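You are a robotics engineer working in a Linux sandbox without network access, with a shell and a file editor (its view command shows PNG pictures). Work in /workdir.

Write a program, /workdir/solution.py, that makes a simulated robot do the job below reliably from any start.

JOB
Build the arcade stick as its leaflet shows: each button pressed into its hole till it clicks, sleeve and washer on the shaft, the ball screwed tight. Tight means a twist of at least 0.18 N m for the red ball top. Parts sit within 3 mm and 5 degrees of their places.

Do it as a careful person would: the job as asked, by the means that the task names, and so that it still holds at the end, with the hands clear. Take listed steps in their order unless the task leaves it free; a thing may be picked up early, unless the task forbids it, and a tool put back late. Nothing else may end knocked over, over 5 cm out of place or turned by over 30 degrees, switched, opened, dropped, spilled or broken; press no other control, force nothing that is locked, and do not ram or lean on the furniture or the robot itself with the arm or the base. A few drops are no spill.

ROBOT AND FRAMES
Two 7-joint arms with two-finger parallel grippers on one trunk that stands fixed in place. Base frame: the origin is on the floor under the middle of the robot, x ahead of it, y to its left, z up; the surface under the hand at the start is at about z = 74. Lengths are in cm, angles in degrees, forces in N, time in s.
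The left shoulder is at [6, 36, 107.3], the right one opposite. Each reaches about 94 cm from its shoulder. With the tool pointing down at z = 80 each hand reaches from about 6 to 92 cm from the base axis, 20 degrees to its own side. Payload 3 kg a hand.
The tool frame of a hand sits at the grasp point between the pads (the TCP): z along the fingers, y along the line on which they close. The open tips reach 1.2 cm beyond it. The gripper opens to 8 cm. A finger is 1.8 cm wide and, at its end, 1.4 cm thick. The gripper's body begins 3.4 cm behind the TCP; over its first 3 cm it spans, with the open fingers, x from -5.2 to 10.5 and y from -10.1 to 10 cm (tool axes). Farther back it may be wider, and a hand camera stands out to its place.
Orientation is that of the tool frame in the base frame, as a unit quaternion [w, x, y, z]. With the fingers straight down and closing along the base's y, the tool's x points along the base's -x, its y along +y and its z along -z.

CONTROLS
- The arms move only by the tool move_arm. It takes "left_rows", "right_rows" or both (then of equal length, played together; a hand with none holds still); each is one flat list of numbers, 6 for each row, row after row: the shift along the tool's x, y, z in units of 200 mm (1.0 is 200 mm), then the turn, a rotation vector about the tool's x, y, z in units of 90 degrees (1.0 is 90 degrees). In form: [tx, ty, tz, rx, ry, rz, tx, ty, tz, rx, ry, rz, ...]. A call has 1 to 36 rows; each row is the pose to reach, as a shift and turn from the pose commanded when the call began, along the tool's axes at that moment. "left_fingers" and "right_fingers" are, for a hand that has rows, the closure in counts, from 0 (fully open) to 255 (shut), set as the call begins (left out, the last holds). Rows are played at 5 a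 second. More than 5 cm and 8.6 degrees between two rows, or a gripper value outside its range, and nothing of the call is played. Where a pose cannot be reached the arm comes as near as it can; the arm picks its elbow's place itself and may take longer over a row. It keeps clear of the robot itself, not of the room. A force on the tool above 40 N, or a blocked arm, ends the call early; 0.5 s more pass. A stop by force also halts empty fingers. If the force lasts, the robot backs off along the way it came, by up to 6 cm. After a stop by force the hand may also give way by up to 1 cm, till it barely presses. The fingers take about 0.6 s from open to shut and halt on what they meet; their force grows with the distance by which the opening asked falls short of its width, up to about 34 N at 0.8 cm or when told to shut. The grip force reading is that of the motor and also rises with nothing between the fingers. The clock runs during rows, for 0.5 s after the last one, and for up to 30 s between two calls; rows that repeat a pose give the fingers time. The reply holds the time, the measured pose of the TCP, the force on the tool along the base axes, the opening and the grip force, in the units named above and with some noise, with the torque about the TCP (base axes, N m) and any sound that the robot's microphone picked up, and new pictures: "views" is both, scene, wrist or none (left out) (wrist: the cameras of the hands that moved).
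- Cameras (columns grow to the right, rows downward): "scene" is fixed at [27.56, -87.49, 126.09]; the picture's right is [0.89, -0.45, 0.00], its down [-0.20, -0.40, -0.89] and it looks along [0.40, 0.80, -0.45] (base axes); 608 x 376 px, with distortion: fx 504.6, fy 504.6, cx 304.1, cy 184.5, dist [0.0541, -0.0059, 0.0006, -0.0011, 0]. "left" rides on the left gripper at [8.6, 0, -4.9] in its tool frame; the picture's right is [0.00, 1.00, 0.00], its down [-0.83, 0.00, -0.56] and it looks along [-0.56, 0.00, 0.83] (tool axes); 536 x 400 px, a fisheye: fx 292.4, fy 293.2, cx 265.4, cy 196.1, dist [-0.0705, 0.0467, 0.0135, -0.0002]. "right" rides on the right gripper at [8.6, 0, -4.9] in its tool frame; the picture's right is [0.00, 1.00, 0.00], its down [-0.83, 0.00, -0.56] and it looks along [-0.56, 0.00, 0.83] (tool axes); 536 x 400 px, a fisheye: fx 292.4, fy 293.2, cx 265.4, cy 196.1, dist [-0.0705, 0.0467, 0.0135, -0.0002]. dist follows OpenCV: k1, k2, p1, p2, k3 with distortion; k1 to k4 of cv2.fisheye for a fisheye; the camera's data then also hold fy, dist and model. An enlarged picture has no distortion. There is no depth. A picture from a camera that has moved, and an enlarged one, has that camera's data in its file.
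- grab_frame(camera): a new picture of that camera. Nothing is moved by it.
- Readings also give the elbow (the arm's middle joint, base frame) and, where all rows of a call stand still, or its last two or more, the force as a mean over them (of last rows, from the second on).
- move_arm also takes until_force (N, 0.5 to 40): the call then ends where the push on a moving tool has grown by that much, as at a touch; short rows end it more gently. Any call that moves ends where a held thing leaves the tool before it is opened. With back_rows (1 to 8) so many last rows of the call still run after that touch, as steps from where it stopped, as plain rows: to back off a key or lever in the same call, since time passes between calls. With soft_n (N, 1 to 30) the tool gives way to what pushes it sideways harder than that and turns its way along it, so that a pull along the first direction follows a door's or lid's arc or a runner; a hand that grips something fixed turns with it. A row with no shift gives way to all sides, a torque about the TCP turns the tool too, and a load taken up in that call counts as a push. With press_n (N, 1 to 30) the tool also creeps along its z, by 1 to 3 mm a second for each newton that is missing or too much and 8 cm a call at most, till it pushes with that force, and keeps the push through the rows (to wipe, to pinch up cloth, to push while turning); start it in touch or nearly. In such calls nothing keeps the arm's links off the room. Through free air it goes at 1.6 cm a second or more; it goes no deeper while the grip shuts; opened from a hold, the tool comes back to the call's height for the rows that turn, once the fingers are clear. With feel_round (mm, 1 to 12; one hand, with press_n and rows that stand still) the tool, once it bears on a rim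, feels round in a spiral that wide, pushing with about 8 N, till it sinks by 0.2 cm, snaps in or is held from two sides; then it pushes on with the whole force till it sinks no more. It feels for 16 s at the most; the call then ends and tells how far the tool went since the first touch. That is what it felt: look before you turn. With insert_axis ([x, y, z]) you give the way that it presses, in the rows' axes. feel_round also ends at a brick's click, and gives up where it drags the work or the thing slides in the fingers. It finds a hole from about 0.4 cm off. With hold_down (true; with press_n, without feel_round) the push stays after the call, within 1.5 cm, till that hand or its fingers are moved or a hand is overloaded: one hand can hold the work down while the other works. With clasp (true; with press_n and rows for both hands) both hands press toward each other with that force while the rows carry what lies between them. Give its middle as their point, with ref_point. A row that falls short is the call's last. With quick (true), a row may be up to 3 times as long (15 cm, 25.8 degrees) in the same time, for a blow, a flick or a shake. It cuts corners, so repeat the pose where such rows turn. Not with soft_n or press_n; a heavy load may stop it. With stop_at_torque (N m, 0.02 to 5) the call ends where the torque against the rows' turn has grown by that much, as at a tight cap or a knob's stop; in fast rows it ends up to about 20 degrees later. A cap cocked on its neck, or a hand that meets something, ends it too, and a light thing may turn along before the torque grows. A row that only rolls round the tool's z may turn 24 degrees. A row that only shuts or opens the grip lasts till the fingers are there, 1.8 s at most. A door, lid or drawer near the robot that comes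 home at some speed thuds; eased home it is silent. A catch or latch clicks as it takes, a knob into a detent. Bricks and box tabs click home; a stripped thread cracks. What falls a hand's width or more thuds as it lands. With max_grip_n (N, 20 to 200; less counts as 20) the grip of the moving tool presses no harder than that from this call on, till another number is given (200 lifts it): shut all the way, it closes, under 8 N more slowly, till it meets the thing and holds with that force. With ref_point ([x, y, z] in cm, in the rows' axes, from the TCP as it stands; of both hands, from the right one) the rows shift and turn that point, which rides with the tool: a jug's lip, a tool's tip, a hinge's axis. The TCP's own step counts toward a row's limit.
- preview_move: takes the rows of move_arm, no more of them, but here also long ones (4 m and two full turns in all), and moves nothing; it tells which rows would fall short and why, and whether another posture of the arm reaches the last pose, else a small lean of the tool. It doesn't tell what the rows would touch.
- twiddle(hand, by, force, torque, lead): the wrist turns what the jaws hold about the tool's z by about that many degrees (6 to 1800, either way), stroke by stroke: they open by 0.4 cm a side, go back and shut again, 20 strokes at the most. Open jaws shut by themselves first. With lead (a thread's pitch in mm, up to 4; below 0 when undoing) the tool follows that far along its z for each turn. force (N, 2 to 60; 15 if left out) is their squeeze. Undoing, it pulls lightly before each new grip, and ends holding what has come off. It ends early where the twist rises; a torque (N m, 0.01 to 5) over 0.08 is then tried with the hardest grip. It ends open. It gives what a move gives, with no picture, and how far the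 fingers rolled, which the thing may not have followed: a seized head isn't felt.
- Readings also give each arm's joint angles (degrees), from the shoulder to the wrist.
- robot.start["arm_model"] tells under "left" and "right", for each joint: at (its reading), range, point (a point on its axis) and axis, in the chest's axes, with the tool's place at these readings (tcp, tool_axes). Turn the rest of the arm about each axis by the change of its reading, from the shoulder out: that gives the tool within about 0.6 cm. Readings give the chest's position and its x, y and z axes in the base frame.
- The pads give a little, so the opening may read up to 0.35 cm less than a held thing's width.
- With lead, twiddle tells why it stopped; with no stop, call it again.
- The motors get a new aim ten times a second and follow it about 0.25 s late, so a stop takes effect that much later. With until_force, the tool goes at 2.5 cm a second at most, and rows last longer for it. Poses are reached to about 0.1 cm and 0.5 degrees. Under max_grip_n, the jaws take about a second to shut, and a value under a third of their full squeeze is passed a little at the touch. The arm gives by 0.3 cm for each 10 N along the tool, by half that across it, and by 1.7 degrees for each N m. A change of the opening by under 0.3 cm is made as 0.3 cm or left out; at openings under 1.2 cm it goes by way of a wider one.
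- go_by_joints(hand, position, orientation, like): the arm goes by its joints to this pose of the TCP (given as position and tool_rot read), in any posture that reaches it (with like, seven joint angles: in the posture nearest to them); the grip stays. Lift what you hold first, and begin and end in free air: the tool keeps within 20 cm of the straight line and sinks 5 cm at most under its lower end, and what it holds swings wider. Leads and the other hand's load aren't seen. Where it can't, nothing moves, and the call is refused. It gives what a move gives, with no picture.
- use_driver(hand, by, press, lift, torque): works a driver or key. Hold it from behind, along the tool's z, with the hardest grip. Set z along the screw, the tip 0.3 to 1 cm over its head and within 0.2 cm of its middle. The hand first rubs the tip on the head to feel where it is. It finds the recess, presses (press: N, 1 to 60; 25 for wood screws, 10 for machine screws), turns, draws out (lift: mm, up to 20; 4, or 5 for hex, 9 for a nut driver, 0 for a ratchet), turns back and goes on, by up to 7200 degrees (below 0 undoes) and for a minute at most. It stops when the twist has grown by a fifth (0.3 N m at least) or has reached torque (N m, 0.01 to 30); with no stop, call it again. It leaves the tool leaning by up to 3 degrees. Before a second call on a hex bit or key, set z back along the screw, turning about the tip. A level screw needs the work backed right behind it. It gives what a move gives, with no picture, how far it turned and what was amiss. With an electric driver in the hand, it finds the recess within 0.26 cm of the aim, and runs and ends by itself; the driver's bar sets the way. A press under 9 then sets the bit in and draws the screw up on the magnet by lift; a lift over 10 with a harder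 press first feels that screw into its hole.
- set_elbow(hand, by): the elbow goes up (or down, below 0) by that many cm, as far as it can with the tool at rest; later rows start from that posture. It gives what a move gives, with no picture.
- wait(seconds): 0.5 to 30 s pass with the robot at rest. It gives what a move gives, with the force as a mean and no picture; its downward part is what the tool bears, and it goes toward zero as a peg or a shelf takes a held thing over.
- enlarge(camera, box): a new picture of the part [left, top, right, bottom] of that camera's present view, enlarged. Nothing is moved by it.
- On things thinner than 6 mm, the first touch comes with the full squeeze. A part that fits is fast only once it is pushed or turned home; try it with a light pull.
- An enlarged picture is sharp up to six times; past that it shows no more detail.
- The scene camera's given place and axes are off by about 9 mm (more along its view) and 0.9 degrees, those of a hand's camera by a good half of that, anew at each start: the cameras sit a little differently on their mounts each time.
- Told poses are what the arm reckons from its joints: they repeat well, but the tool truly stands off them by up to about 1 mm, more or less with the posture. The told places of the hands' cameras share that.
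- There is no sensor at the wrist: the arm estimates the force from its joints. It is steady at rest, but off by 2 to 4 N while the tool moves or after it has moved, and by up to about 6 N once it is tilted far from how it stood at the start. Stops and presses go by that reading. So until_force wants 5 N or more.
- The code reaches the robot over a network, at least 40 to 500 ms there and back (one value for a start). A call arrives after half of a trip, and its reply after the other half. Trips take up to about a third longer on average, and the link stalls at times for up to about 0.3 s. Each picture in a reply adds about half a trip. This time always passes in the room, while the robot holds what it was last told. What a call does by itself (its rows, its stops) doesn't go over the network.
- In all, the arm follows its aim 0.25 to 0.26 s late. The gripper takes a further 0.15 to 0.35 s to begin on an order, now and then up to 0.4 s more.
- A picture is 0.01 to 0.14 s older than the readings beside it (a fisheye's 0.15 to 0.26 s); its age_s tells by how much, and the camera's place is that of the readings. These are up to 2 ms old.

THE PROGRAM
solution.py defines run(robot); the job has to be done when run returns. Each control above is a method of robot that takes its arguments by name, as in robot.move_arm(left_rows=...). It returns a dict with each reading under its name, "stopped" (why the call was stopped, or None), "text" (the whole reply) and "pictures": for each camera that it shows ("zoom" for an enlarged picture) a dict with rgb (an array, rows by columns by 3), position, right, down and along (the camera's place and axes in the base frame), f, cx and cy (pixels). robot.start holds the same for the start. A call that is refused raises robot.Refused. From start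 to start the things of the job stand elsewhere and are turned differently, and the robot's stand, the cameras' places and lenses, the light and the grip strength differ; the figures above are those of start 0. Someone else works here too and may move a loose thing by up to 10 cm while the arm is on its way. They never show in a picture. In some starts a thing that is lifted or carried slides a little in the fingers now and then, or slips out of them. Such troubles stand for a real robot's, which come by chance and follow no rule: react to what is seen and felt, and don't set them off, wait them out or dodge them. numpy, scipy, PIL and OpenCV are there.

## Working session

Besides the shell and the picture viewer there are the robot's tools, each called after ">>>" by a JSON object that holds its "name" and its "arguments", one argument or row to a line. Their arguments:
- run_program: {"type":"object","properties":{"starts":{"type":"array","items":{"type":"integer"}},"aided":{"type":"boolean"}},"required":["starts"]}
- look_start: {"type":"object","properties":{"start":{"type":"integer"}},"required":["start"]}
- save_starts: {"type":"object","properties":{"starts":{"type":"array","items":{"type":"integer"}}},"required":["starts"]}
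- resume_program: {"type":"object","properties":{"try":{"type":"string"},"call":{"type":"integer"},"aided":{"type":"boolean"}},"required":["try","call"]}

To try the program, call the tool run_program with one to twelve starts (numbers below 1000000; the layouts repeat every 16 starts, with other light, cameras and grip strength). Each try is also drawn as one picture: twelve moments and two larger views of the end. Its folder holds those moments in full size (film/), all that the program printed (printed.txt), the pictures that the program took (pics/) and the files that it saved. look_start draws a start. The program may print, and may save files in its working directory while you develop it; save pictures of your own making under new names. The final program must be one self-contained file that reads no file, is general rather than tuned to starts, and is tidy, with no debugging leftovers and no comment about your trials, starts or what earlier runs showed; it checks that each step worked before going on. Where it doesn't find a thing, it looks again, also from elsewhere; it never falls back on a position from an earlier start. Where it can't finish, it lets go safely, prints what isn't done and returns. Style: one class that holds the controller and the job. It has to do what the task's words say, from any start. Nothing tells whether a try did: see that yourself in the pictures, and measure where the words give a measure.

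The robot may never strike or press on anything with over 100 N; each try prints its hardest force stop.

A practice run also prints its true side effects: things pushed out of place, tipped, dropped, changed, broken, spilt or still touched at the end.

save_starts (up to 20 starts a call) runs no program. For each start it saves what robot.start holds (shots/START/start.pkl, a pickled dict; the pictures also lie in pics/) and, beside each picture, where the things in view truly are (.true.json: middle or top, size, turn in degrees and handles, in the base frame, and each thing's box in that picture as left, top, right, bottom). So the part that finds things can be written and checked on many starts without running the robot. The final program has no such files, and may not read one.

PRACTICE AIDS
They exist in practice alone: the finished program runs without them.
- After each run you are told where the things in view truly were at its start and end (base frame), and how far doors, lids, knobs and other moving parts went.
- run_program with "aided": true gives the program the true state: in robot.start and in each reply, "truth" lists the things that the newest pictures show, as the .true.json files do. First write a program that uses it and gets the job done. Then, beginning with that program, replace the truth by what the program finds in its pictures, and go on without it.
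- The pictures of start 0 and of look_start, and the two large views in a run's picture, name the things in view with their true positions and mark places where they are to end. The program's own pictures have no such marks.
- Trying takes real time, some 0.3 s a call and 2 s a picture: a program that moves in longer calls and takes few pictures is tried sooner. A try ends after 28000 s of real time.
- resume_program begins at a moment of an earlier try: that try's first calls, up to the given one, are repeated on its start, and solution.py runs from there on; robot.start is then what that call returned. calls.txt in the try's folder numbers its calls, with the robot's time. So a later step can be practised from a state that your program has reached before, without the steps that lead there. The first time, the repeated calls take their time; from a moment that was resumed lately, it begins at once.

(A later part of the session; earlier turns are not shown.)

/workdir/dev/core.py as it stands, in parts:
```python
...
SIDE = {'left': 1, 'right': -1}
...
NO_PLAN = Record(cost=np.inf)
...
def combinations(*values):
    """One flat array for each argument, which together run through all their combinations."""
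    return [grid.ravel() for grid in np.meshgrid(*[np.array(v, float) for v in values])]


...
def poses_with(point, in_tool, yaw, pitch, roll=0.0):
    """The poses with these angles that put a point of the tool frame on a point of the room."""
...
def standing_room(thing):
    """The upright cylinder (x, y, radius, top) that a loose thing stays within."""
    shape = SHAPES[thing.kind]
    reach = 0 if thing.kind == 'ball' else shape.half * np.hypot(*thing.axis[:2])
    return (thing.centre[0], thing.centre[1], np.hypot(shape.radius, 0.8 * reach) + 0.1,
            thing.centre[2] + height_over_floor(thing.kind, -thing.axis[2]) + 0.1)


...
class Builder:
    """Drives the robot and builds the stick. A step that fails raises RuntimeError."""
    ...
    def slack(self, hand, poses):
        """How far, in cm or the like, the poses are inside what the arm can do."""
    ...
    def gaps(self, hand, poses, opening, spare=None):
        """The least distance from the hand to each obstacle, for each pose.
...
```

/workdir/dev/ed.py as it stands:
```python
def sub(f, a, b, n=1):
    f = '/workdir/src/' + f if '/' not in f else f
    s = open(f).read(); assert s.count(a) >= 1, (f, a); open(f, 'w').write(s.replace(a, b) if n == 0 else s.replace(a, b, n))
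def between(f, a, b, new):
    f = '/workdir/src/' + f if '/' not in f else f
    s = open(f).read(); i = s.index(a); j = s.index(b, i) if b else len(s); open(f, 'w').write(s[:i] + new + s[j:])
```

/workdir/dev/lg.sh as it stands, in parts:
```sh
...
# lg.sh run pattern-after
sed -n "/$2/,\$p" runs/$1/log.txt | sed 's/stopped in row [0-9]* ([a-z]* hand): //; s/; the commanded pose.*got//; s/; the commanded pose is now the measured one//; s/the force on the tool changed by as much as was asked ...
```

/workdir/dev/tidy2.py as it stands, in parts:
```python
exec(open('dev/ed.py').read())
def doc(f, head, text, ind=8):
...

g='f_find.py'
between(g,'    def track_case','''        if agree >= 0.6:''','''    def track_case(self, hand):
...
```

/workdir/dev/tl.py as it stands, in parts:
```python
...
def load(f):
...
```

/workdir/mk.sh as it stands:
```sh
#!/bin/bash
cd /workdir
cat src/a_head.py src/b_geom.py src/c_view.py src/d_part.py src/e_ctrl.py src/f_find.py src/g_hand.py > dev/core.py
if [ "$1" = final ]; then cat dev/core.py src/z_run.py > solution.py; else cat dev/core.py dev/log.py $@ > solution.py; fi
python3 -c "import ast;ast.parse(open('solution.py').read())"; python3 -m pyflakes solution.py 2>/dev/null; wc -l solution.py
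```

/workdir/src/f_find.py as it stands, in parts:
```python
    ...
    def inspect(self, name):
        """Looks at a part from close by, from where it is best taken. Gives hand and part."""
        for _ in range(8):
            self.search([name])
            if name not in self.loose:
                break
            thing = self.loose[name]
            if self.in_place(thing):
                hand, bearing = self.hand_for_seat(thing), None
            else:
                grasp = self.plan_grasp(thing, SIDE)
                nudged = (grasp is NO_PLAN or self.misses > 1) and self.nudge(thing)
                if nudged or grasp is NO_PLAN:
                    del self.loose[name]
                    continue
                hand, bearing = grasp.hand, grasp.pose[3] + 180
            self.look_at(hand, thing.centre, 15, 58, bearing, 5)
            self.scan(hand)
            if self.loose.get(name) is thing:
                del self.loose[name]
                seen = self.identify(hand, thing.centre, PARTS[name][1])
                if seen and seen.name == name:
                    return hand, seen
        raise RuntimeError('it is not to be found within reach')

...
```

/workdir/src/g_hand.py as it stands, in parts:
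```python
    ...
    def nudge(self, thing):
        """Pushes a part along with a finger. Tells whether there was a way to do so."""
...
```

>>> {"name": "run_program", "arguments": {
  "starts": [307,308,309,312,314,313,319,323,325,318,317,316],
  "aided": true
}}

```text
start 307: the program ran to its end; ended at 785 s after 413 calls; force stops 0; side effects: none; picture: runs/036_start307/film.png
truly, at the start (base frame, cm): shaft sleeve middle [66.1, 40.4, 74.6], turned -180.0 degrees; red dust washer middle [71.5, 34.0, 76.5], turned -90.0 degrees; red arcade button middle [57.6, -19.9, 75.3], turned -46.0 degrees; yellow arcade button middle [85.3, 6.5, 75.3], turned 102.0 degrees; green arcade button middle [85.4, -9.8, 75.3], turned -23.0 degrees; blue arcade button middle [65.1, -30.2, 75.6], turned -3.0 degrees; orange arcade button middle [70.3, -16.8, 76.5], turned -5.0 degrees; purple arcade button middle [58.9, -26.2, 75.3], turned 158.0 degrees; white arcade button middle [81.6, 43.7, 75.3], turned -140.0 degrees; black arcade button middle [68.3, 43.4, 75.3], turned -143.0 degrees; red ball top middle [53.3, 27.5, 75.7], turned -91.0 degrees; arcade stick case middle [72.0, 6.0, 79.5], turned -90.0 degrees; arcade stick board middle [72.0, 6.0, 75.4], turned -90.0 degrees
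truly, at the end (base frame, cm): shaft sleeve middle [66.1, 40.4, 74.6], turned -180.0 degrees; red dust washer middle [71.5, 34.0, 76.5], turned -90.0 degrees; red arcade button middle [72.4, 4.8, 79.7], turned -46.0 degrees; yellow arcade button middle [86.6, -1.5, 75.3], turned 102.0 degrees; green arcade button middle [85.4, -9.8, 75.3], turned -23.0 degrees; blue arcade button middle [65.1, -30.2, 75.6], turned -3.0 degrees; orange arcade button middle [70.3, -16.8, 76.5], turned -5.0 degrees; purple arcade button middle [58.9, -26.2, 75.3], turned 158.0 degrees; white arcade button middle [78.8, 2.0, 79.7], turned 160.0 degrees; black arcade button middle [78.8, -2.5, 79.7], turned -79.0 degrees; red ball top middle [53.3, 27.5, 75.7], turned -91.0 degrees
yellow button: it is not to be found within reach
yellow button: it is not to be found within reach
yellow button: it is not to be found within reach
yellow button: it is not to be found within reach
yellow button: it is not to be found within reach
yellow button: it is not to be found within reach
yellow button: it is not to be found within reach
yellow button: it is not to be found within reach
Stopped: the yellow button could not be fitted.
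Not done: yellow button, green button, blue button, orange button, purple button, sleeve, washer, ball.
t 785 cpu 338

start 308: the program ran to its end; ended at 771 s after 384 calls; force stops 0; side effects: none; picture: runs/036_start308/film.png
truly, at the start (base frame, cm): shaft sleeve middle [74.9, 9.1, 75.4], turned 30.0 degrees; red dust washer middle [61.5, 24.0, 76.5], turned -90.0 degrees; red arcade button middle [48.5, -32.2, 75.3], turned 16.0 degrees; yellow arcade button middle [67.3, -29.5, 76.5], turned -153.0 degrees; green arcade button middle [59.7, -40.7, 75.3], turned 6.0 degrees; blue arcade button middle [77.6, -35.2, 75.3], turned 98.0 degrees; orange arcade button middle [70.6, -40.0, 75.6], turned 167.0 degrees; purple arcade button middle [53.9, -40.9, 75.3], turned 133.0 degrees; white arcade button middle [45.2, 16.1, 75.3], turned 99.0 degrees; black arcade button middle [55.8, 18.9, 76.5], turned -150.0 degrees; red ball top middle [69.7, 23.9, 76.9], turned 60.0 degrees; arcade stick case middle [62.0, -4.0, 79.5], turned -90.0 degrees; arcade stick board middle [62.0, -4.0, 75.4], turned -90.0 degrees
truly, at the end (base frame, cm): shaft sleeve middle [60.7, 4.2, 81.6], turned 24.0 degrees; red dust washer middle [60.7, 4.3, 80.3], turned -90.0 degrees; red arcade button middle [62.4, -5.1, 79.7], turned 16.0 degrees; yellow arcade button middle [63.8, -9.3, 79.7], turned -152.0 degrees; green arcade button middle [63.4, -13.7, 79.7], turned -63.0 degrees; blue arcade button middle [57.6, -4.5, 79.7], turned 98.0 degrees; orange arcade button middle [59.0, -8.7, 79.7], turned -73.0 degrees; purple arcade button middle [58.6, -13.1, 79.7], turned 4.0 degrees; white arcade button middle [68.8, -7.9, 79.7], turned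 99.0 degrees; black arcade button middle [68.8, -12.4, 79.7], turned -150.0 degrees; red ball top middle [60.7, 4.3, 84.6], turned 29.0 degrees
The arcade stick is built.
t 771 cpu 75

start 309: the program ran to its end; ended at 900 s after 431 calls; force stops 0; side effects: none; picture: runs/036_start309/film.png
truly, at the start (base frame, cm): shaft sleeve middle [78.1, 30.3, 75.4], turned -165.0 degrees; red dust washer middle [71.5, 24.0, 76.5], turned -90.0 degrees; red arcade button middle [61.0, -32.9, 76.5], turned 87.0 degrees; yellow arcade button middle [55.9, -29.6, 75.3], turned -71.0 degrees; green arcade button middle [69.1, -39.5, 75.3], turned 102.0 degrees; blue arcade button middle [86.3, -36.0, 75.6], turned -81.0 degrees; orange arcade button middle [58.4, -1.2, 75.3], turned -23.0 degrees; purple arcade button middle [75.6, -31.2, 76.5], turned 90.0 degrees; white arcade button middle [85.6, 10.0, 75.3], turned 167.0 degrees; black arcade button middle [58.2, 18.0, 75.3], turned 5.0 degrees; red ball top middle [54.2, 25.0, 75.7], turned 5.0 degrees; arcade stick case middle [72.0, -4.0, 79.5], turned -90.0 degrees; arcade stick board middle [72.0, -4.0, 75.4], turned -90.0 degrees
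truly, at the end (base frame, cm): shaft sleeve middle [70.7, 4.3, 81.6], turned -165.0 degrees; red dust washer middle [70.6, 4.3, 80.3], turned -90.0 degrees; red arcade button middle [72.4, -5.1, 79.7], turned 87.0 degrees; yellow arcade button middle [73.8, -9.3, 79.7], turned -71.0 degrees; green arcade button middle [73.4, -13.7, 79.7], turned 72.0 degrees; blue arcade button middle [67.6, -4.5, 79.7], turned -49.0 degrees; orange arcade button middle [69.0, -8.7, 79.7], turned -63.0 degrees; purple arcade button middle [68.6, -13.1, 79.7], turned 80.0 degrees; white arcade button middle [78.8, -7.8, 79.7], turned 138.0 degrees; black arcade button middle [78.8, -12.3, 79.7], turned -54.0 degrees; red ball top middle [70.7, 4.3, 84.6], turned -1.0 degrees
The arcade stick is built.
t 900 cpu 78

start 312: the program ran to its end; ended at 1116 s after 490 calls; force stops 0; side effects: none; picture: runs/036_start312/film.png
truly, at the start (base frame, cm): shaft sleeve middle [82.4, 33.6, 76.6], turned -96.0 degrees; red dust washer middle [76.5, 34.0, 76.5], turned -90.0 degrees; red arcade button middle [91.8, -20.0, 75.6], turned 91.0 degrees; yellow arcade button middle [91.1, -29.0, 75.6], turned 43.0 degrees; green arcade button middle [60.3, -21.7, 75.3], turned -113.0 degrees; blue arcade button middle [74.8, -15.8, 76.5], turned -17.0 degrees; orange arcade button middle [65.8, -29.7, 75.6], turned 172.0 degrees; purple arcade button middle [69.3, -18.6, 76.5], turned -180.0 degrees; white arcade button middle [62.1, 35.1, 75.3], turned -16.0 degrees; black arcade button middle [64.0, 17.6, 75.3], turned -67.0 degrees; red ball top middle [55.5, 22.8, 75.7], turned 43.0 degrees; arcade stick case middle [77.0, 6.0, 79.5], turned -90.0 degrees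; arcade stick board middle [77.0, 6.0, 75.4], turned -90.0 degrees
truly, at the end (base frame, cm): shaft sleeve middle [75.8, 14.3, 81.6], turned -100.0 degrees; red dust washer middle [75.8, 14.3, 80.3], turned -90.0 degrees; red arcade button middle [77.4, 4.9, 79.7], turned 110.0 degrees; yellow arcade button middle [78.8, 0.7, 79.7], turned 103.0 degrees; green arcade button middle [78.5, -3.7, 79.7], turned -93.0 degrees; blue arcade button middle [72.6, 5.5, 79.7], turned -67.0 degrees; orange arcade button middle [74.0, 1.3, 79.7], turned -85.0 degrees; purple arcade button middle [73.6, -3.1, 79.7], turned -130.0 degrees; white arcade button middle [83.8, 2.1, 79.7], turned -47.0 degrees; black arcade button middle [83.8, -2.4, 79.7], turned -17.0 degrees; red ball top middle [75.8, 14.3, 84.6], turned -71.0 degrees
The arcade stick is built.
t 1116 cpu 87

start 314: the program ran to its end; ended at 851 s after 441 calls; force stops 0; side effects: none; picture: runs/036_start314/film.png
truly, at the start (base frame, cm): shaft sleeve middle [71.2, 23.9, 76.6], turned -154.0 degrees; red dust washer middle [66.5, 19.0, 76.5], turned -90.0 degrees; red arcade button middle [77.0, -44.1, 75.6], turned 148.0 degrees; yellow arcade button middle [80.3, -3.2, 75.3], turned -156.0 degrees; green arcade button middle [80.6, -21.3, 75.3], turned 74.0 degrees; blue arcade button middle [57.8, -43.5, 75.3], turned -145.0 degrees; orange arcade button middle [71.9, -44.4, 75.3], turned 84.0 degrees; purple arcade button middle [49.7, -32.9, 75.3], turned -103.0 degrees; white arcade button middle [80.0, 17.7, 75.3], turned 7.0 degrees; black arcade button middle [56.2, 21.3, 76.5], turned -9.0 degrees; red ball top middle [45.7, 9.7, 75.7], turned -99.0 degrees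; arcade stick case middle [67.0, -9.0, 79.5], turned -90.0 degrees; arcade stick board middle [67.0, -9.0, 75.4], turned -90.0 degrees
truly, at the end (base frame, cm): shaft sleeve middle [65.7, -0.7, 81.6], turned -157.0 degrees; red dust washer middle [65.7, -0.7, 80.3], turned -90.0 degrees; red arcade button middle [67.4, -10.1, 79.7], turned 91.0 degrees; yellow arcade button middle [68.8, -14.3, 79.7], turned 175.0 degrees; green arcade button middle [68.4, -18.7, 79.7], turned 134.0 degrees; blue arcade button middle [62.6, -9.5, 79.7], turned -95.0 degrees; orange arcade button middle [64.0, -13.7, 79.7], turned 134.0 degrees; purple arcade button middle [63.6, -18.1, 79.7], turned -133.0 degrees; white arcade button middle [73.8, -12.9, 79.7], turned -22.0 degrees; black arcade button middle [73.8, -17.4, 79.7], turned -49.0 degrees; red ball top middle [65.7, -0.7, 84.6], turned 138.0 degrees
purple button: it has been moved
The arcade stick is built.
t 851 cpu 86

start 313: the program ran to its end; ended at 844 s after 458 calls; force stops 0; side effects: none; picture: runs/036_start313/film.png
truly, at the start (base frame, cm): shaft sleeve middle [67.8, 28.3, 76.6], turned -120.0 degrees; red dust washer middle [66.5, 24.0, 76.5], turned -90.0 degrees; red arcade button middle [53.3, -32.2, 75.6], turned 97.0 degrees; yellow arcade button middle [61.6, -38.6, 75.3], turned 58.0 degrees; green arcade button middle [67.9, -41.2, 75.3], turned 134.0 degrees; blue arcade button middle [58.0, -23.4, 76.5], turned -17.0 degrees; orange arcade button middle [75.5, -23.8, 76.5], turned 109.0 degrees; purple arcade button middle [74.9, -42.7, 75.3], turned 50.0 degrees; white arcade button middle [71.3, 15.0, 76.5], turned -39.0 degrees; black arcade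 button middle [73.2, 33.5, 75.3], turned 39.0 degrees; red ball top middle [60.3, 32.1, 75.7], turned 146.0 degrees; arcade stick case middle [67.0, -4.0, 79.5], turned -90.0 degrees; arcade stick board middle [67.0, -4.0, 75.4], turned -90.0 degrees
truly, at the end (base frame, cm): shaft sleeve middle [65.8, 4.3, 81.6], turned -115.0 degrees; red dust washer middle [65.8, 4.2, 80.3], turned -91.0 degrees; red arcade button middle [67.4, -5.1, 79.7], turned 168.0 degrees; yellow arcade button middle [68.8, -9.3, 79.7], turned 39.0 degrees; green arcade button middle [68.4, -13.7, 79.7], turned 135.0 degrees; blue arcade button middle [62.6, -4.5, 79.7], turned -77.0 degrees; orange arcade button middle [64.0, -8.7, 79.7], turned 166.0 degrees; purple arcade button middle [63.6, -13.1, 79.7], turned -5.0 degrees; white arcade button middle [73.8, -7.9, 79.7], turned -39.0 degrees; black arcade button middle [73.8, -12.4, 79.7], turned 172.0 degrees; red ball top middle [65.8, 4.3, 84.6], turned 118.0 degrees
The arcade stick is built.
t 844 cpu 85

start 319: the program ran to its end; ended at 802 s after 387 calls; force stops 0; side effects: none; picture: runs/036_start319/film.png
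truly, at the start (base frame, cm): shaft sleeve middle [85.0, 40.2, 75.4], turned -47.0 degrees; red dust washer middle [71.5, 34.0, 76.5], turned -90.0 degrees; red arcade button middle [63.5, -15.1, 76.5], turned -122.0 degrees; yellow arcade button middle [78.6, -19.5, 76.5], turned 28.0 degrees; green arcade button middle [86.0, -26.8, 75.3], turned 106.0 degrees; blue arcade button middle [65.3, -28.6, 75.3], turned -147.0 degrees; orange arcade button middle [56.8, 13.3, 75.3], turned 104.0 degrees; purple arcade button middle [56.7, -17.6, 75.3], turned -23.0 degrees; white arcade button middle [60.8, 33.9, 76.5], turned 153.0 degrees; black arcade button middle [73.4, 25.0, 76.5], turned 28.0 degrees; red ball top middle [58.2, 26.5, 75.7], turned -26.0 degrees; arcade stick case middle [72.0, 6.0, 79.5], turned -90.0 degrees; arcade stick board middle [72.0, 6.0, 75.4], turned -90.0 degrees
truly, at the end (base frame, cm): shaft sleeve middle [70.8, 14.3, 81.6], turned -37.0 degrees; red dust washer middle [70.8, 14.3, 80.3], turned -90.0 degrees; red arcade button middle [72.4, 4.9, 79.7], turned -122.0 degrees; yellow arcade button middle [73.8, 0.7, 79.7], turned 28.0 degrees; green arcade button middle [73.4, -3.7, 79.7], turned 7.0 degrees; blue arcade button middle [67.6, 5.5, 79.7], turned 153.0 degrees; orange arcade button middle [69.0, 1.3, 79.7], turned -126.0 degrees; purple arcade button middle [68.6, -3.1, 79.7], turned -60.0 degrees; white arcade button middle [78.8, 2.1, 79.7], turned 104.0 degrees; black arcade button middle [78.8, -2.4, 79.7], turned 29.0 degrees; red ball top middle [70.8, 14.3, 84.6], turned -45.0 degrees
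The arcade stick is built.
t 802 cpu 73

start 323: the program ran to its end; ended at 1016 s after 480 calls; force stops 0; side effects: none; picture: runs/036_start323/film.png
truly, at the start (base frame, cm): shaft sleeve middle [66.2, 40.4, 74.6], turned -180.0 degrees; red dust washer middle [71.5, 34.0, 76.5], turned -90.0 degrees; red arcade button middle [57.6, -19.9, 75.3], turned -46.0 degrees; yellow arcade button middle [85.3, 6.5, 75.3], turned 102.0 degrees; green arcade button middle [85.4, -9.8, 75.3], turned -23.0 degrees; blue arcade button middle [65.1, -30.2, 75.6], turned -3.0 degrees; orange arcade button middle [70.3, -16.8, 76.5], turned -5.0 degrees; purple arcade button middle [58.9, -26.2, 75.3], turned 158.0 degrees; white arcade button middle [81.6, 43.6, 75.3], turned -140.0 degrees; black arcade button middle [68.3, 43.4, 75.3], turned -143.0 degrees; red ball top middle [53.3, 27.5, 75.7], turned -91.0 degrees; arcade stick case middle [72.0, 6.0, 79.5], turned -90.0 degrees; arcade stick board middle [72.0, 6.0, 75.4], turned -90.0 degrees; arcade stick leaflet middle [99.8, 6.1, 87.3], turned -90.0 degrees
truly, at the end (base frame, cm): shaft sleeve middle [70.7, 14.2, 81.6], turned 50.0 degrees; red dust washer middle [70.7, 14.3, 80.3], turned -89.0 degrees; red arcade button middle [72.4, 4.8, 79.7], turned -46.0 degrees; yellow arcade button middle [73.8, 0.6, 79.7], turned 72.0 degrees; green arcade button middle [73.4, -3.8, 79.7], turned -133.0 degrees; blue arcade button middle [67.6, 5.4, 79.7], turned 57.0 degrees; orange arcade button middle [69.0, 1.2, 79.7], turned 65.0 degrees; purple arcade button middle [68.6, -3.2, 79.7], turned 98.0 degrees; white arcade button middle [78.8, 2.1, 79.7], turned 171.0 degrees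; black arcade button middle [78.8, -2.4, 79.7], turned -74.0 degrees; red ball top middle [70.7, 14.2, 84.6], turned -51.0 degrees
The arcade stick is built.
t 1016 cpu 93

start 325: the program ran to its end; ended at 811 s after 431 calls; force stops 0; side effects: none; picture: runs/036_start325/film.png
truly, at the start (base frame, cm): shaft sleeve middle [78.1, 30.3, 75.4], turned -165.0 degrees; red dust washer middle [71.5, 24.0, 76.5], turned -90.0 degrees; red arcade button middle [61.0, -32.9, 76.5], turned 87.0 degrees; yellow arcade button middle [55.9, -29.6, 75.3], turned -71.0 degrees; green arcade button middle [69.1, -39.5, 75.3], turned 102.0 degrees; blue arcade button middle [86.3, -36.0, 75.6], turned -81.0 degrees; orange arcade button middle [58.4, -1.2, 75.3], turned -23.0 degrees; purple arcade button middle [75.6, -31.2, 76.5], turned 90.0 degrees; white arcade button middle [85.6, 10.0, 75.3], turned 167.0 degrees; black arcade button middle [58.2, 18.0, 75.3], turned 5.0 degrees; red ball top middle [54.2, 25.0, 75.7], turned 5.0 degrees; arcade stick case middle [72.0, -4.0, 79.5], turned -90.0 degrees; arcade stick board middle [72.0, -4.0, 75.4], turned -90.0 degrees
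truly, at the end (base frame, cm): shaft sleeve middle [70.7, 4.3, 81.6], turned -164.0 degrees; red dust washer middle [70.8, 4.3, 80.3], turned -89.0 degrees; red arcade button middle [72.4, -5.1, 79.7], turned 87.0 degrees; yellow arcade button middle [73.8, -9.3, 79.7], turned -74.0 degrees; green arcade button middle [73.4, -13.7, 79.7], turned 73.0 degrees; blue arcade button middle [67.6, -4.5, 79.7], turned -61.0 degrees; orange arcade button middle [69.0, -8.7, 79.7], turned 106.0 degrees; purple arcade button middle [68.6, -13.1, 79.7], turned 101.0 degrees; white arcade button middle [78.8, -7.9, 79.7], turned 127.0 degrees; black arcade button middle [78.8, -12.4, 79.7], turned -49.0 degrees; red ball top middle [70.8, 4.3, 84.6], turned -10.0 degrees
The arcade stick is built.
t 811 cpu 79

start 318: the program ran to its end; ended at 881 s after 446 calls; force stops 0; side effects: none; picture: runs/036_start318/film.png
truly, at the start (base frame, cm): shaft sleeve middle [79.9, 25.6, 76.6], turned -173.0 degrees; red dust washer middle [71.5, 29.0, 76.5], turned -90.0 degrees; red arcade button middle [58.4, -27.0, 75.6], turned -96.0 degrees; yellow arcade button middle [66.0, -30.1, 76.5], turned -163.0 degrees; green arcade button middle [81.0, -29.9, 76.5], turned -54.0 degrees; blue arcade button middle [68.1, -36.7, 75.3], turned -68.0 degrees; orange arcade button middle [64.5, -21.5, 76.5], turned 20.0 degrees; purple arcade button middle [74.5, -34.5, 75.3], turned 124.0 degrees; white arcade button middle [80.9, 20.3, 76.5], turned -2.0 degrees; black arcade button middle [56.8, 27.5, 75.3], turned 95.0 degrees; red ball top middle [81.8, 41.3, 75.7], turned -23.0 degrees; arcade stick case middle [72.0, 1.0, 79.5], turned -90.0 degrees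; arcade stick board middle [72.0, 1.0, 75.4], turned -90.0 degrees
truly, at the end (base frame, cm): shaft sleeve middle [70.8, 9.3, 81.6], turned -173.0 degrees; red dust washer middle [70.8, 9.3, 80.3], turned -85.0 degrees; red arcade button middle [72.4, -0.1, 79.7], turned -34.0 degrees; yellow arcade button middle [73.8, -4.3, 79.7], turned -83.0 degrees; green arcade button middle [73.5, -8.7, 79.7], turned -113.0 degrees; blue arcade button middle [67.6, 0.5, 79.7], turned -104.0 degrees; orange arcade button middle [69.0, -3.7, 79.7], turned 120.0 degrees; purple arcade button middle [68.7, -8.1, 79.7], turned 164.0 degrees; white arcade button middle [78.8, -2.9, 79.7], turned 68.0 degrees; black arcade button middle [78.9, -7.4, 79.7], turned 64.0 degrees; red ball top middle [70.8, 9.3, 84.6], turned 25.0 degrees
The arcade stick is built.
t 881 cpu 83

start 317: the program ran to its end; ended at 779 s after 408 calls; force stops 0; side effects: none; picture: runs/036_start317/film.png
truly, at the start (base frame, cm): shaft sleeve middle [86.0, 40.4, 74.6], turned -83.0 degrees; red dust washer middle [71.5, 39.0, 76.5], turned -90.0 degrees; red arcade button middle [80.0, -7.6, 76.5], turned -133.0 degrees; yellow arcade button middle [57.7, -23.0, 75.3], turned 122.0 degrees; green arcade button middle [67.8, -24.3, 75.3], turned 63.0 degrees; blue arcade button middle [76.2, -26.8, 75.3], turned 67.0 degrees; orange arcade button middle [55.2, 13.6, 75.3], turned 43.0 degrees; purple arcade button middle [65.3, -9.6, 76.5], turned -144.0 degrees; white arcade button middle [68.4, 47.9, 75.3], turned 103.0 degrees; black arcade button middle [57.2, 32.3, 75.3], turned -83.0 degrees; red ball top middle [62.3, 38.0, 76.9], turned 37.0 degrees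; arcade stick case middle [72.0, 11.0, 79.5], turned -90.0 degrees; arcade stick board middle [72.0, 11.0, 75.4], turned -90.0 degrees
truly, at the end (base frame, cm): shaft sleeve middle [70.8, 19.2, 81.6], turned 112.0 degrees; red dust washer middle [70.8, 19.2, 80.3], turned -90.0 degrees; red arcade button middle [72.4, 9.8, 79.7], turned -132.0 degrees; yellow arcade button middle [73.8, 5.7, 79.7], turned 42.0 degrees; green arcade button middle [73.4, 1.2, 79.7], turned 34.0 degrees; blue arcade button middle [67.6, 10.4, 79.7], turned 28.0 degrees; orange arcade button middle [69.0, 6.2, 79.7], turned -16.0 degrees; purple arcade button middle [68.6, 1.8, 79.7], turned -74.0 degrees; white arcade button middle [78.8, 7.1, 79.7], turned 103.0 degrees; black arcade button middle [78.8, 2.6, 79.7], turned -131.0 degrees; red ball top middle [70.8, 19.2, 84.6], turned 17.0 degrees
The arcade stick is built.
t 779 cpu 77

start 316: the program ran to its end; ended at 920 s after 428 calls; force stops 0; side effects: none; picture: runs/036_start316/film.png
truly, at the start (base frame, cm): shaft sleeve middle [81.4, 34.8, 75.4], turned 80.0 degrees; red dust washer middle [66.5, 29.0, 76.5], turned -90.0 degrees; red arcade button middle [59.2, -31.5, 76.5], turned 104.0 degrees; yellow arcade button middle [65.5, -24.5, 76.5], turned -95.0 degrees; green arcade button middle [70.5, -34.6, 75.3], turned -74.0 degrees; blue arcade button middle [76.0, -33.7, 75.7], turned 119.0 degrees; orange arcade button middle [54.0, -24.5, 75.3], turned -57.0 degrees; purple arcade button middle [81.5, -20.5, 75.6], turned -118.0 degrees; white arcade button middle [69.4, 38.3, 75.3], turned 174.0 degrees; black arcade button middle [57.2, 29.0, 76.5], turned -59.0 degrees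; red ball top middle [50.6, 27.3, 75.7], turned 23.0 degrees; arcade stick case middle [67.0, 1.0, 79.5], turned -90.0 degrees; arcade stick board middle [67.0, 1.0, 75.4], turned -90.0 degrees
truly, at the end (base frame, cm): shaft sleeve middle [65.8, 9.2, 81.6], turned 80.0 degrees; red dust washer middle [65.8, 9.3, 80.3], turned -90.0 degrees; red arcade button middle [67.4, -0.2, 79.7], turned 124.0 degrees; yellow arcade button middle [68.8, -4.4, 79.7], turned -96.0 degrees; green arcade button middle [68.4, -8.8, 79.7], turned -74.0 degrees; blue arcade button middle [62.6, 0.4, 79.7], turned 159.0 degrees; orange arcade button middle [64.0, -3.8, 79.7], turned -102.0 degrees; purple arcade button middle [63.6, -8.2, 79.7], turned -138.0 degrees; white arcade button middle [73.8, -2.9, 79.7], turned 174.0 degrees; black arcade button middle [73.8, -7.4, 79.7], turned -87.0 degrees; red ball top middle [65.8, 9.2, 84.6], turned -4.0 degrees
The arcade stick is built.
t 920 cpu 80
```

```bash
cd /workdir; sed -n '/fit ======= red/,$p' runs/036_start307/log.txt | sed 's/stopped in row \([0-9]*\) ([a-z]* hand): /row \1 /; s/; the commanded pose.*got//; s/namespace(hand=//; s/cost=np.float64//; s/array//g; s/np.float64//g; s/  */ /g' | cut -c1-170 | head -24; grep "identify yellow\|measure_leaflet" runs/036_start307/log.txt | head -3 | cut -c1-150
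```

```text
245 #148 p46 fit ======= red button cpu 32
255 #152 p48 identify yellow button [86.56 -1.67 75.2 ] share 0.86 score 93 tilt 0 hd -15 ERR [-0.04 -0.17 -0.1 ] tilt 0/0
255 #152 p48 scan left 8
255 #152 p48 plan_nudge namespace(cost=inf)
270 #158 p50 identify yellow button [86.53 -1.58 75.23] share 0.85 score 91 tilt 0 hd 152 ERR [-0.07 -0.08 -0.07] tilt 0/0
270 #158 p50 scan right 8
270 #158 p50 plan_nudge 'right', (51.51243325157357), pose=([ 83.83, -8.1 , 77.22, 180. , 10. , 0. ]), end=([ 88.74, -3.12, 77.22, 180. , 10. , 0. ]), opening=(8.0), cent
282 #161 p50 lower right goal [ 83.83 -8.1 77.22 180. 10. 0. ] short 0.06 F [-0.1 0.5 -1.2]
296 #169 p52 identify yellow button [86.5 -1.57 75.21] share 0.88 score 95 tilt 0 hd 10 ERR [-0.1 -0.07 -0.09] tilt 0/0
296 #169 p52 scan left 8
296 #169 p52 plan_nudge namespace(cost=inf)
311 #175 p54 identify yellow button [86.51 -1.59 75.25] share 0.85 score 92 tilt 0 hd 27 ERR [-0.09 -0.09 -0.05] tilt 0/0
311 #175 p54 scan right 8
311 #175 p54 plan_nudge namespace(cost=inf)
319 #179 p56 identify yellow button [86.51 -1.58 75.24] share 0.85 score 92 tilt 0 hd 152 ERR [-0.09 -0.08 -0.06] tilt 0/0
319 #179 p56 scan right 8
319 #179 p56 plan_nudge namespace(cost=inf)
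327 #183 p58 identify yellow button [86.52 -1.6 75.23] share 0.84 score 90 tilt 0 hd 140 ERR [-0.08 -0.1 -0.07] tilt 0/0
327 #183 p58 scan right 8
327 #183 p58 plan_nudge namespace(cost=inf)
334 #187 p60 identify yellow button [86.52 -1.58 75.24] share 0.85 score 91 tilt 0 hd 156 ERR [-0.08 -0.08 -0.06] tilt 0/0
334 #187 p60 scan right 8
334 #187 p60 plan_nudge namespace(cost=inf)
342 #191 p62 identify yellow button [86.52 -1.59 75.24] share 0.85 score 92 tilt 0 hd 132 ERR [-0.08 -0.09 -0.06] tilt 0/0
66 #34 p9 measure_leaflet namespace(frame=array([89.86,  6.07, 74.  ,  0.38]), width=44.0)
70 #40 p13 identify yellow button [85.24  6.38 75.2 ] share 0.85 score 92 tilt 0 hd -16 ERR [-0.06 -0.12 -0.1 ] tilt 0/0
255 #152 p48 identify yellow button [86.56 -1.67 75.2 ] share 0.86 score 93 tilt 0 hd -15 ERR [-0.04 -0.17 -0.1 ] tilt 0/0
```

```bash
cd /workdir && cat > dev/t_deep.py <<'EOF'
import pickle, sys, time
exec(open('dev/core.py').read())
np.set_printoptions(precision=2, suppress=True, linewidth=200)
st = pickle.load(open('shots/51/start.pkl', 'rb'))
b = Builder(Record(start=st, Refused=Exception))
d = pickle.load(open('runs/036_start307/p050_identify_z.pkl', 'rb'))
vars(b).update(d['state']); b.now = d['now']; b.awkward = []
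thing = Record(name='yellow button', kind='large', centre=np.array([86.55, -1.55, 75.3]), axis=Z)
b.loose['yellow button'] = thing
x, y, radius, top = standing_room(thing)
print(b.fitted, b.case, top)
for heading in (90, 270, 180, 135, 225):
    way = np.array([np.cos(np.radians(heading)), np.sin(np.radians(heading)), 0])
    for hand in SIDE:
        yaw, pitch, roll, opening, f = combinations(np.arange(-200, 201, 10), np.arange(-40, 41, 5), np.arange(-45, 46, 5), (0, 4, 8), (-1, 1))
        for below in (1.7, 1.4, 1.1, 0.8, 0.6, 0.4, 0.2):
            behind = np.array([x, y, top - below]) - (radius + 1.3) * way
            tips = 1.2 * Z + (f * opening / 2)[:, None] * Y
            poses = poses_with(behind, tips, yaw, pitch, roll)
            ok = np.where(b.slack(hand, poses) > 0)[0]
            good = np.concatenate([i[b.gaps(hand, poses[i], opening[i]).min(axis=1) > 0.02] for i in np.array_split(ok, len(ok) // 500 + 1)]) if len(ok) else []
            if len(good):
                print(heading, hand, below, len(good), [(int(yaw[i]), int(pitch[i]), int(roll[i]), int(opening[i] * f[i])) for i in good[:: len(good) // 5 + 1]], flush=True); break
EOF
time timeout 570 python3 dev/t_deep.py
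```

```text
['white button', 'black button', 'red button'] [71.93  5.95 80.2   0.36] 76.69999999999999
90 right 0.8 5 [(-20, -10, 35, -8), (160, 15, -35, 8), (170, 15, -30, 8)]
real	1m16.147s
user	1m11.019s
sys	0m4.999s
```

```bash
cd /workdir && python3 - <<'EOF'
exec(open('dev/ed.py').read())
sub('f_find.py', """                nudged = (grasp is NO_PLAN or self.misses > 1) and self.nudge(thing)
                if nudged or grasp is NO_PLAN:
                    del self.loose[name]
                    continue
""", """                if (grasp is NO_PLAN or self.misses > 1) and self.nudge(thing):
                    del self.loose[name]
                    continue
                if grasp is NO_PLAN:
                    del self.loose[name]
                    raise RuntimeError('it lies where neither hand gets at it')
""")
EOF
sed -n '/def pick(self/,/def pick_ball/p' src/g_hand.py; cp -r src dev/src_036
```

```text
    def pick(self, hand, thing):
        """Takes a loose part, after a last look at it from just above."""
        for _ in range(5):
            grasp = self.plan_grasp(thing, [hand])
            if grasp is NO_PLAN:
                raise RuntimeError('the %s hand has no room to take it' % hand)
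            if self.travel(hand, grasp.pose, grasp.opening, 3.2):
                break
        else:
            self.abandon_way(hand)
        if self.has_moved(hand, thing):
            raise RuntimeError('it has been moved')
        if self.lower(hand, grasp.pose, 8) > 0.3:
            self.miss(grasp, 'the fingers met something on their way down')
        if thing.kind == 'washer' and grasp.pose[2] - thing.centre[2] > 1.2:
            self.lower(hand, raised(grasp.pose, -0.55), 5, 0.15)
        self.set_fingers(hand, 0)
        if not 0.6 * grasp.size < self.width(hand) < grasp.size + 0.3:
            self.set_fingers(hand, grasp.opening)
            self.miss(grasp, 'the fingers missed it')
        self.misses = 0
        if not (grasp.weak and self.slide(hand, thing)):
            self.take_hold(hand, thing, grasp.axis)

    def slide(self, hand, thing):
        """Draws a part that only the fingertips have got along the case, and lets it go there.

        The arm reaches lower on its own side. Tells whether there was room to do so.
        """
        way = SIDE[hand] * turn(Z, self.board[3]) @ Y
        shifts = np.arange(CASE_HALF[1] + 7 - (thing.centre - self.case[:3]) @ way)[:, None] * way
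        if len(shifts) < 4 or thing.centre[2] > BOARD + 1:
            return False
        poses = raised(self.pose(hand), 0.2) + np.pad(shifts, ((0, 0), (0, 3)))
        clear = self.gaps(hand, poses, self.width(hand) + 1, thing).min(axis=1) > 0
        for box in self.boxes()[:3]:
            clear &= box_distance(box, thing.centre + shifts) > 0.8 * SHAPES[thing.kind].radius
        count = np.append(clear, False).argmin()
        if count < 4:
            return False
        self.play(hand, np.vstack([poses[:count], raised(poses[count - 1], -0.2)]), until_force=8)
        thing.centre = thing.centre + (self.pose(hand) - poses[0])[:3] * (1, 1, 0)
        self.last_seen[thing.name] = thing.centre
        self.draw_off(hand, 1)
        return True

    def miss(self, grasp, why):
        """Fails the step, and sees to it that the next attempt is a different one."""
        self.awkward.append((grasp.hand, grasp.pose))
        self.misses += 1
        raise RuntimeError(why)

    def nudge(self, thing):
        """Pushes a part along with a finger. Tells whether there was a way to do so."""
        if self.last_push and np.linalg.norm(thing.centre - self.last_push.centre) < 0.6:
            self.awkward.append((self.last_push.hand, self.last_push.pose))
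        for _ in range(3):
            push = self.plan_nudge(thing)
            if push is NO_PLAN:
                break
            self.use(push.hand)
            if not self.travel(push.hand, push.pose, push.opening, 3):
                continue
            if self.lower(push.hand, push.pose, 8) > 0.3:
                self.miss(push, 'the fingers met something on their way down')
            self.glide(push.hand, push.end, 0.3, until_force=8)
            self.rise(push.hand, 3)
            self.last_seen[thing.name] = thing.centre + (push.end - push.pose)[:3] / 2
            self.last_push, self.misses = push, 0
            return True
        return False

    def pick_ball(self, hand, ball):
```

```bash
cd /workdir && ./mk.sh final && awk 'length>100' solution.py; grep -n "truth\|pickle\|open(\|import \|start 0\|trial\|debug" solution.py; python3 - <<'EOF'
import ast, re
s = open('/workdir/solution.py').read(); t = ast.parse(s)
names = [n.name for n in ast.walk(t) if isinstance(n, ast.FunctionDef)] + [x.id for n in t.body if isinstance(n, ast.Assign) for g in n.targets for x in ast.walk(g) if isinstance(x, ast.Name)]
print('unused:', [n for n in names if len(re.findall(r'\b%s\b' % n, s)) < 2])
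EOF
```

```text
1827 solution.py
7:from itertools import product
8:from types import SimpleNamespace as Record
10:import cv2
11:import numpy as np
12:from scipy.optimize import least_squares
13:from scipy.spatial.transform import Rotation
unused: ['__init__']
```

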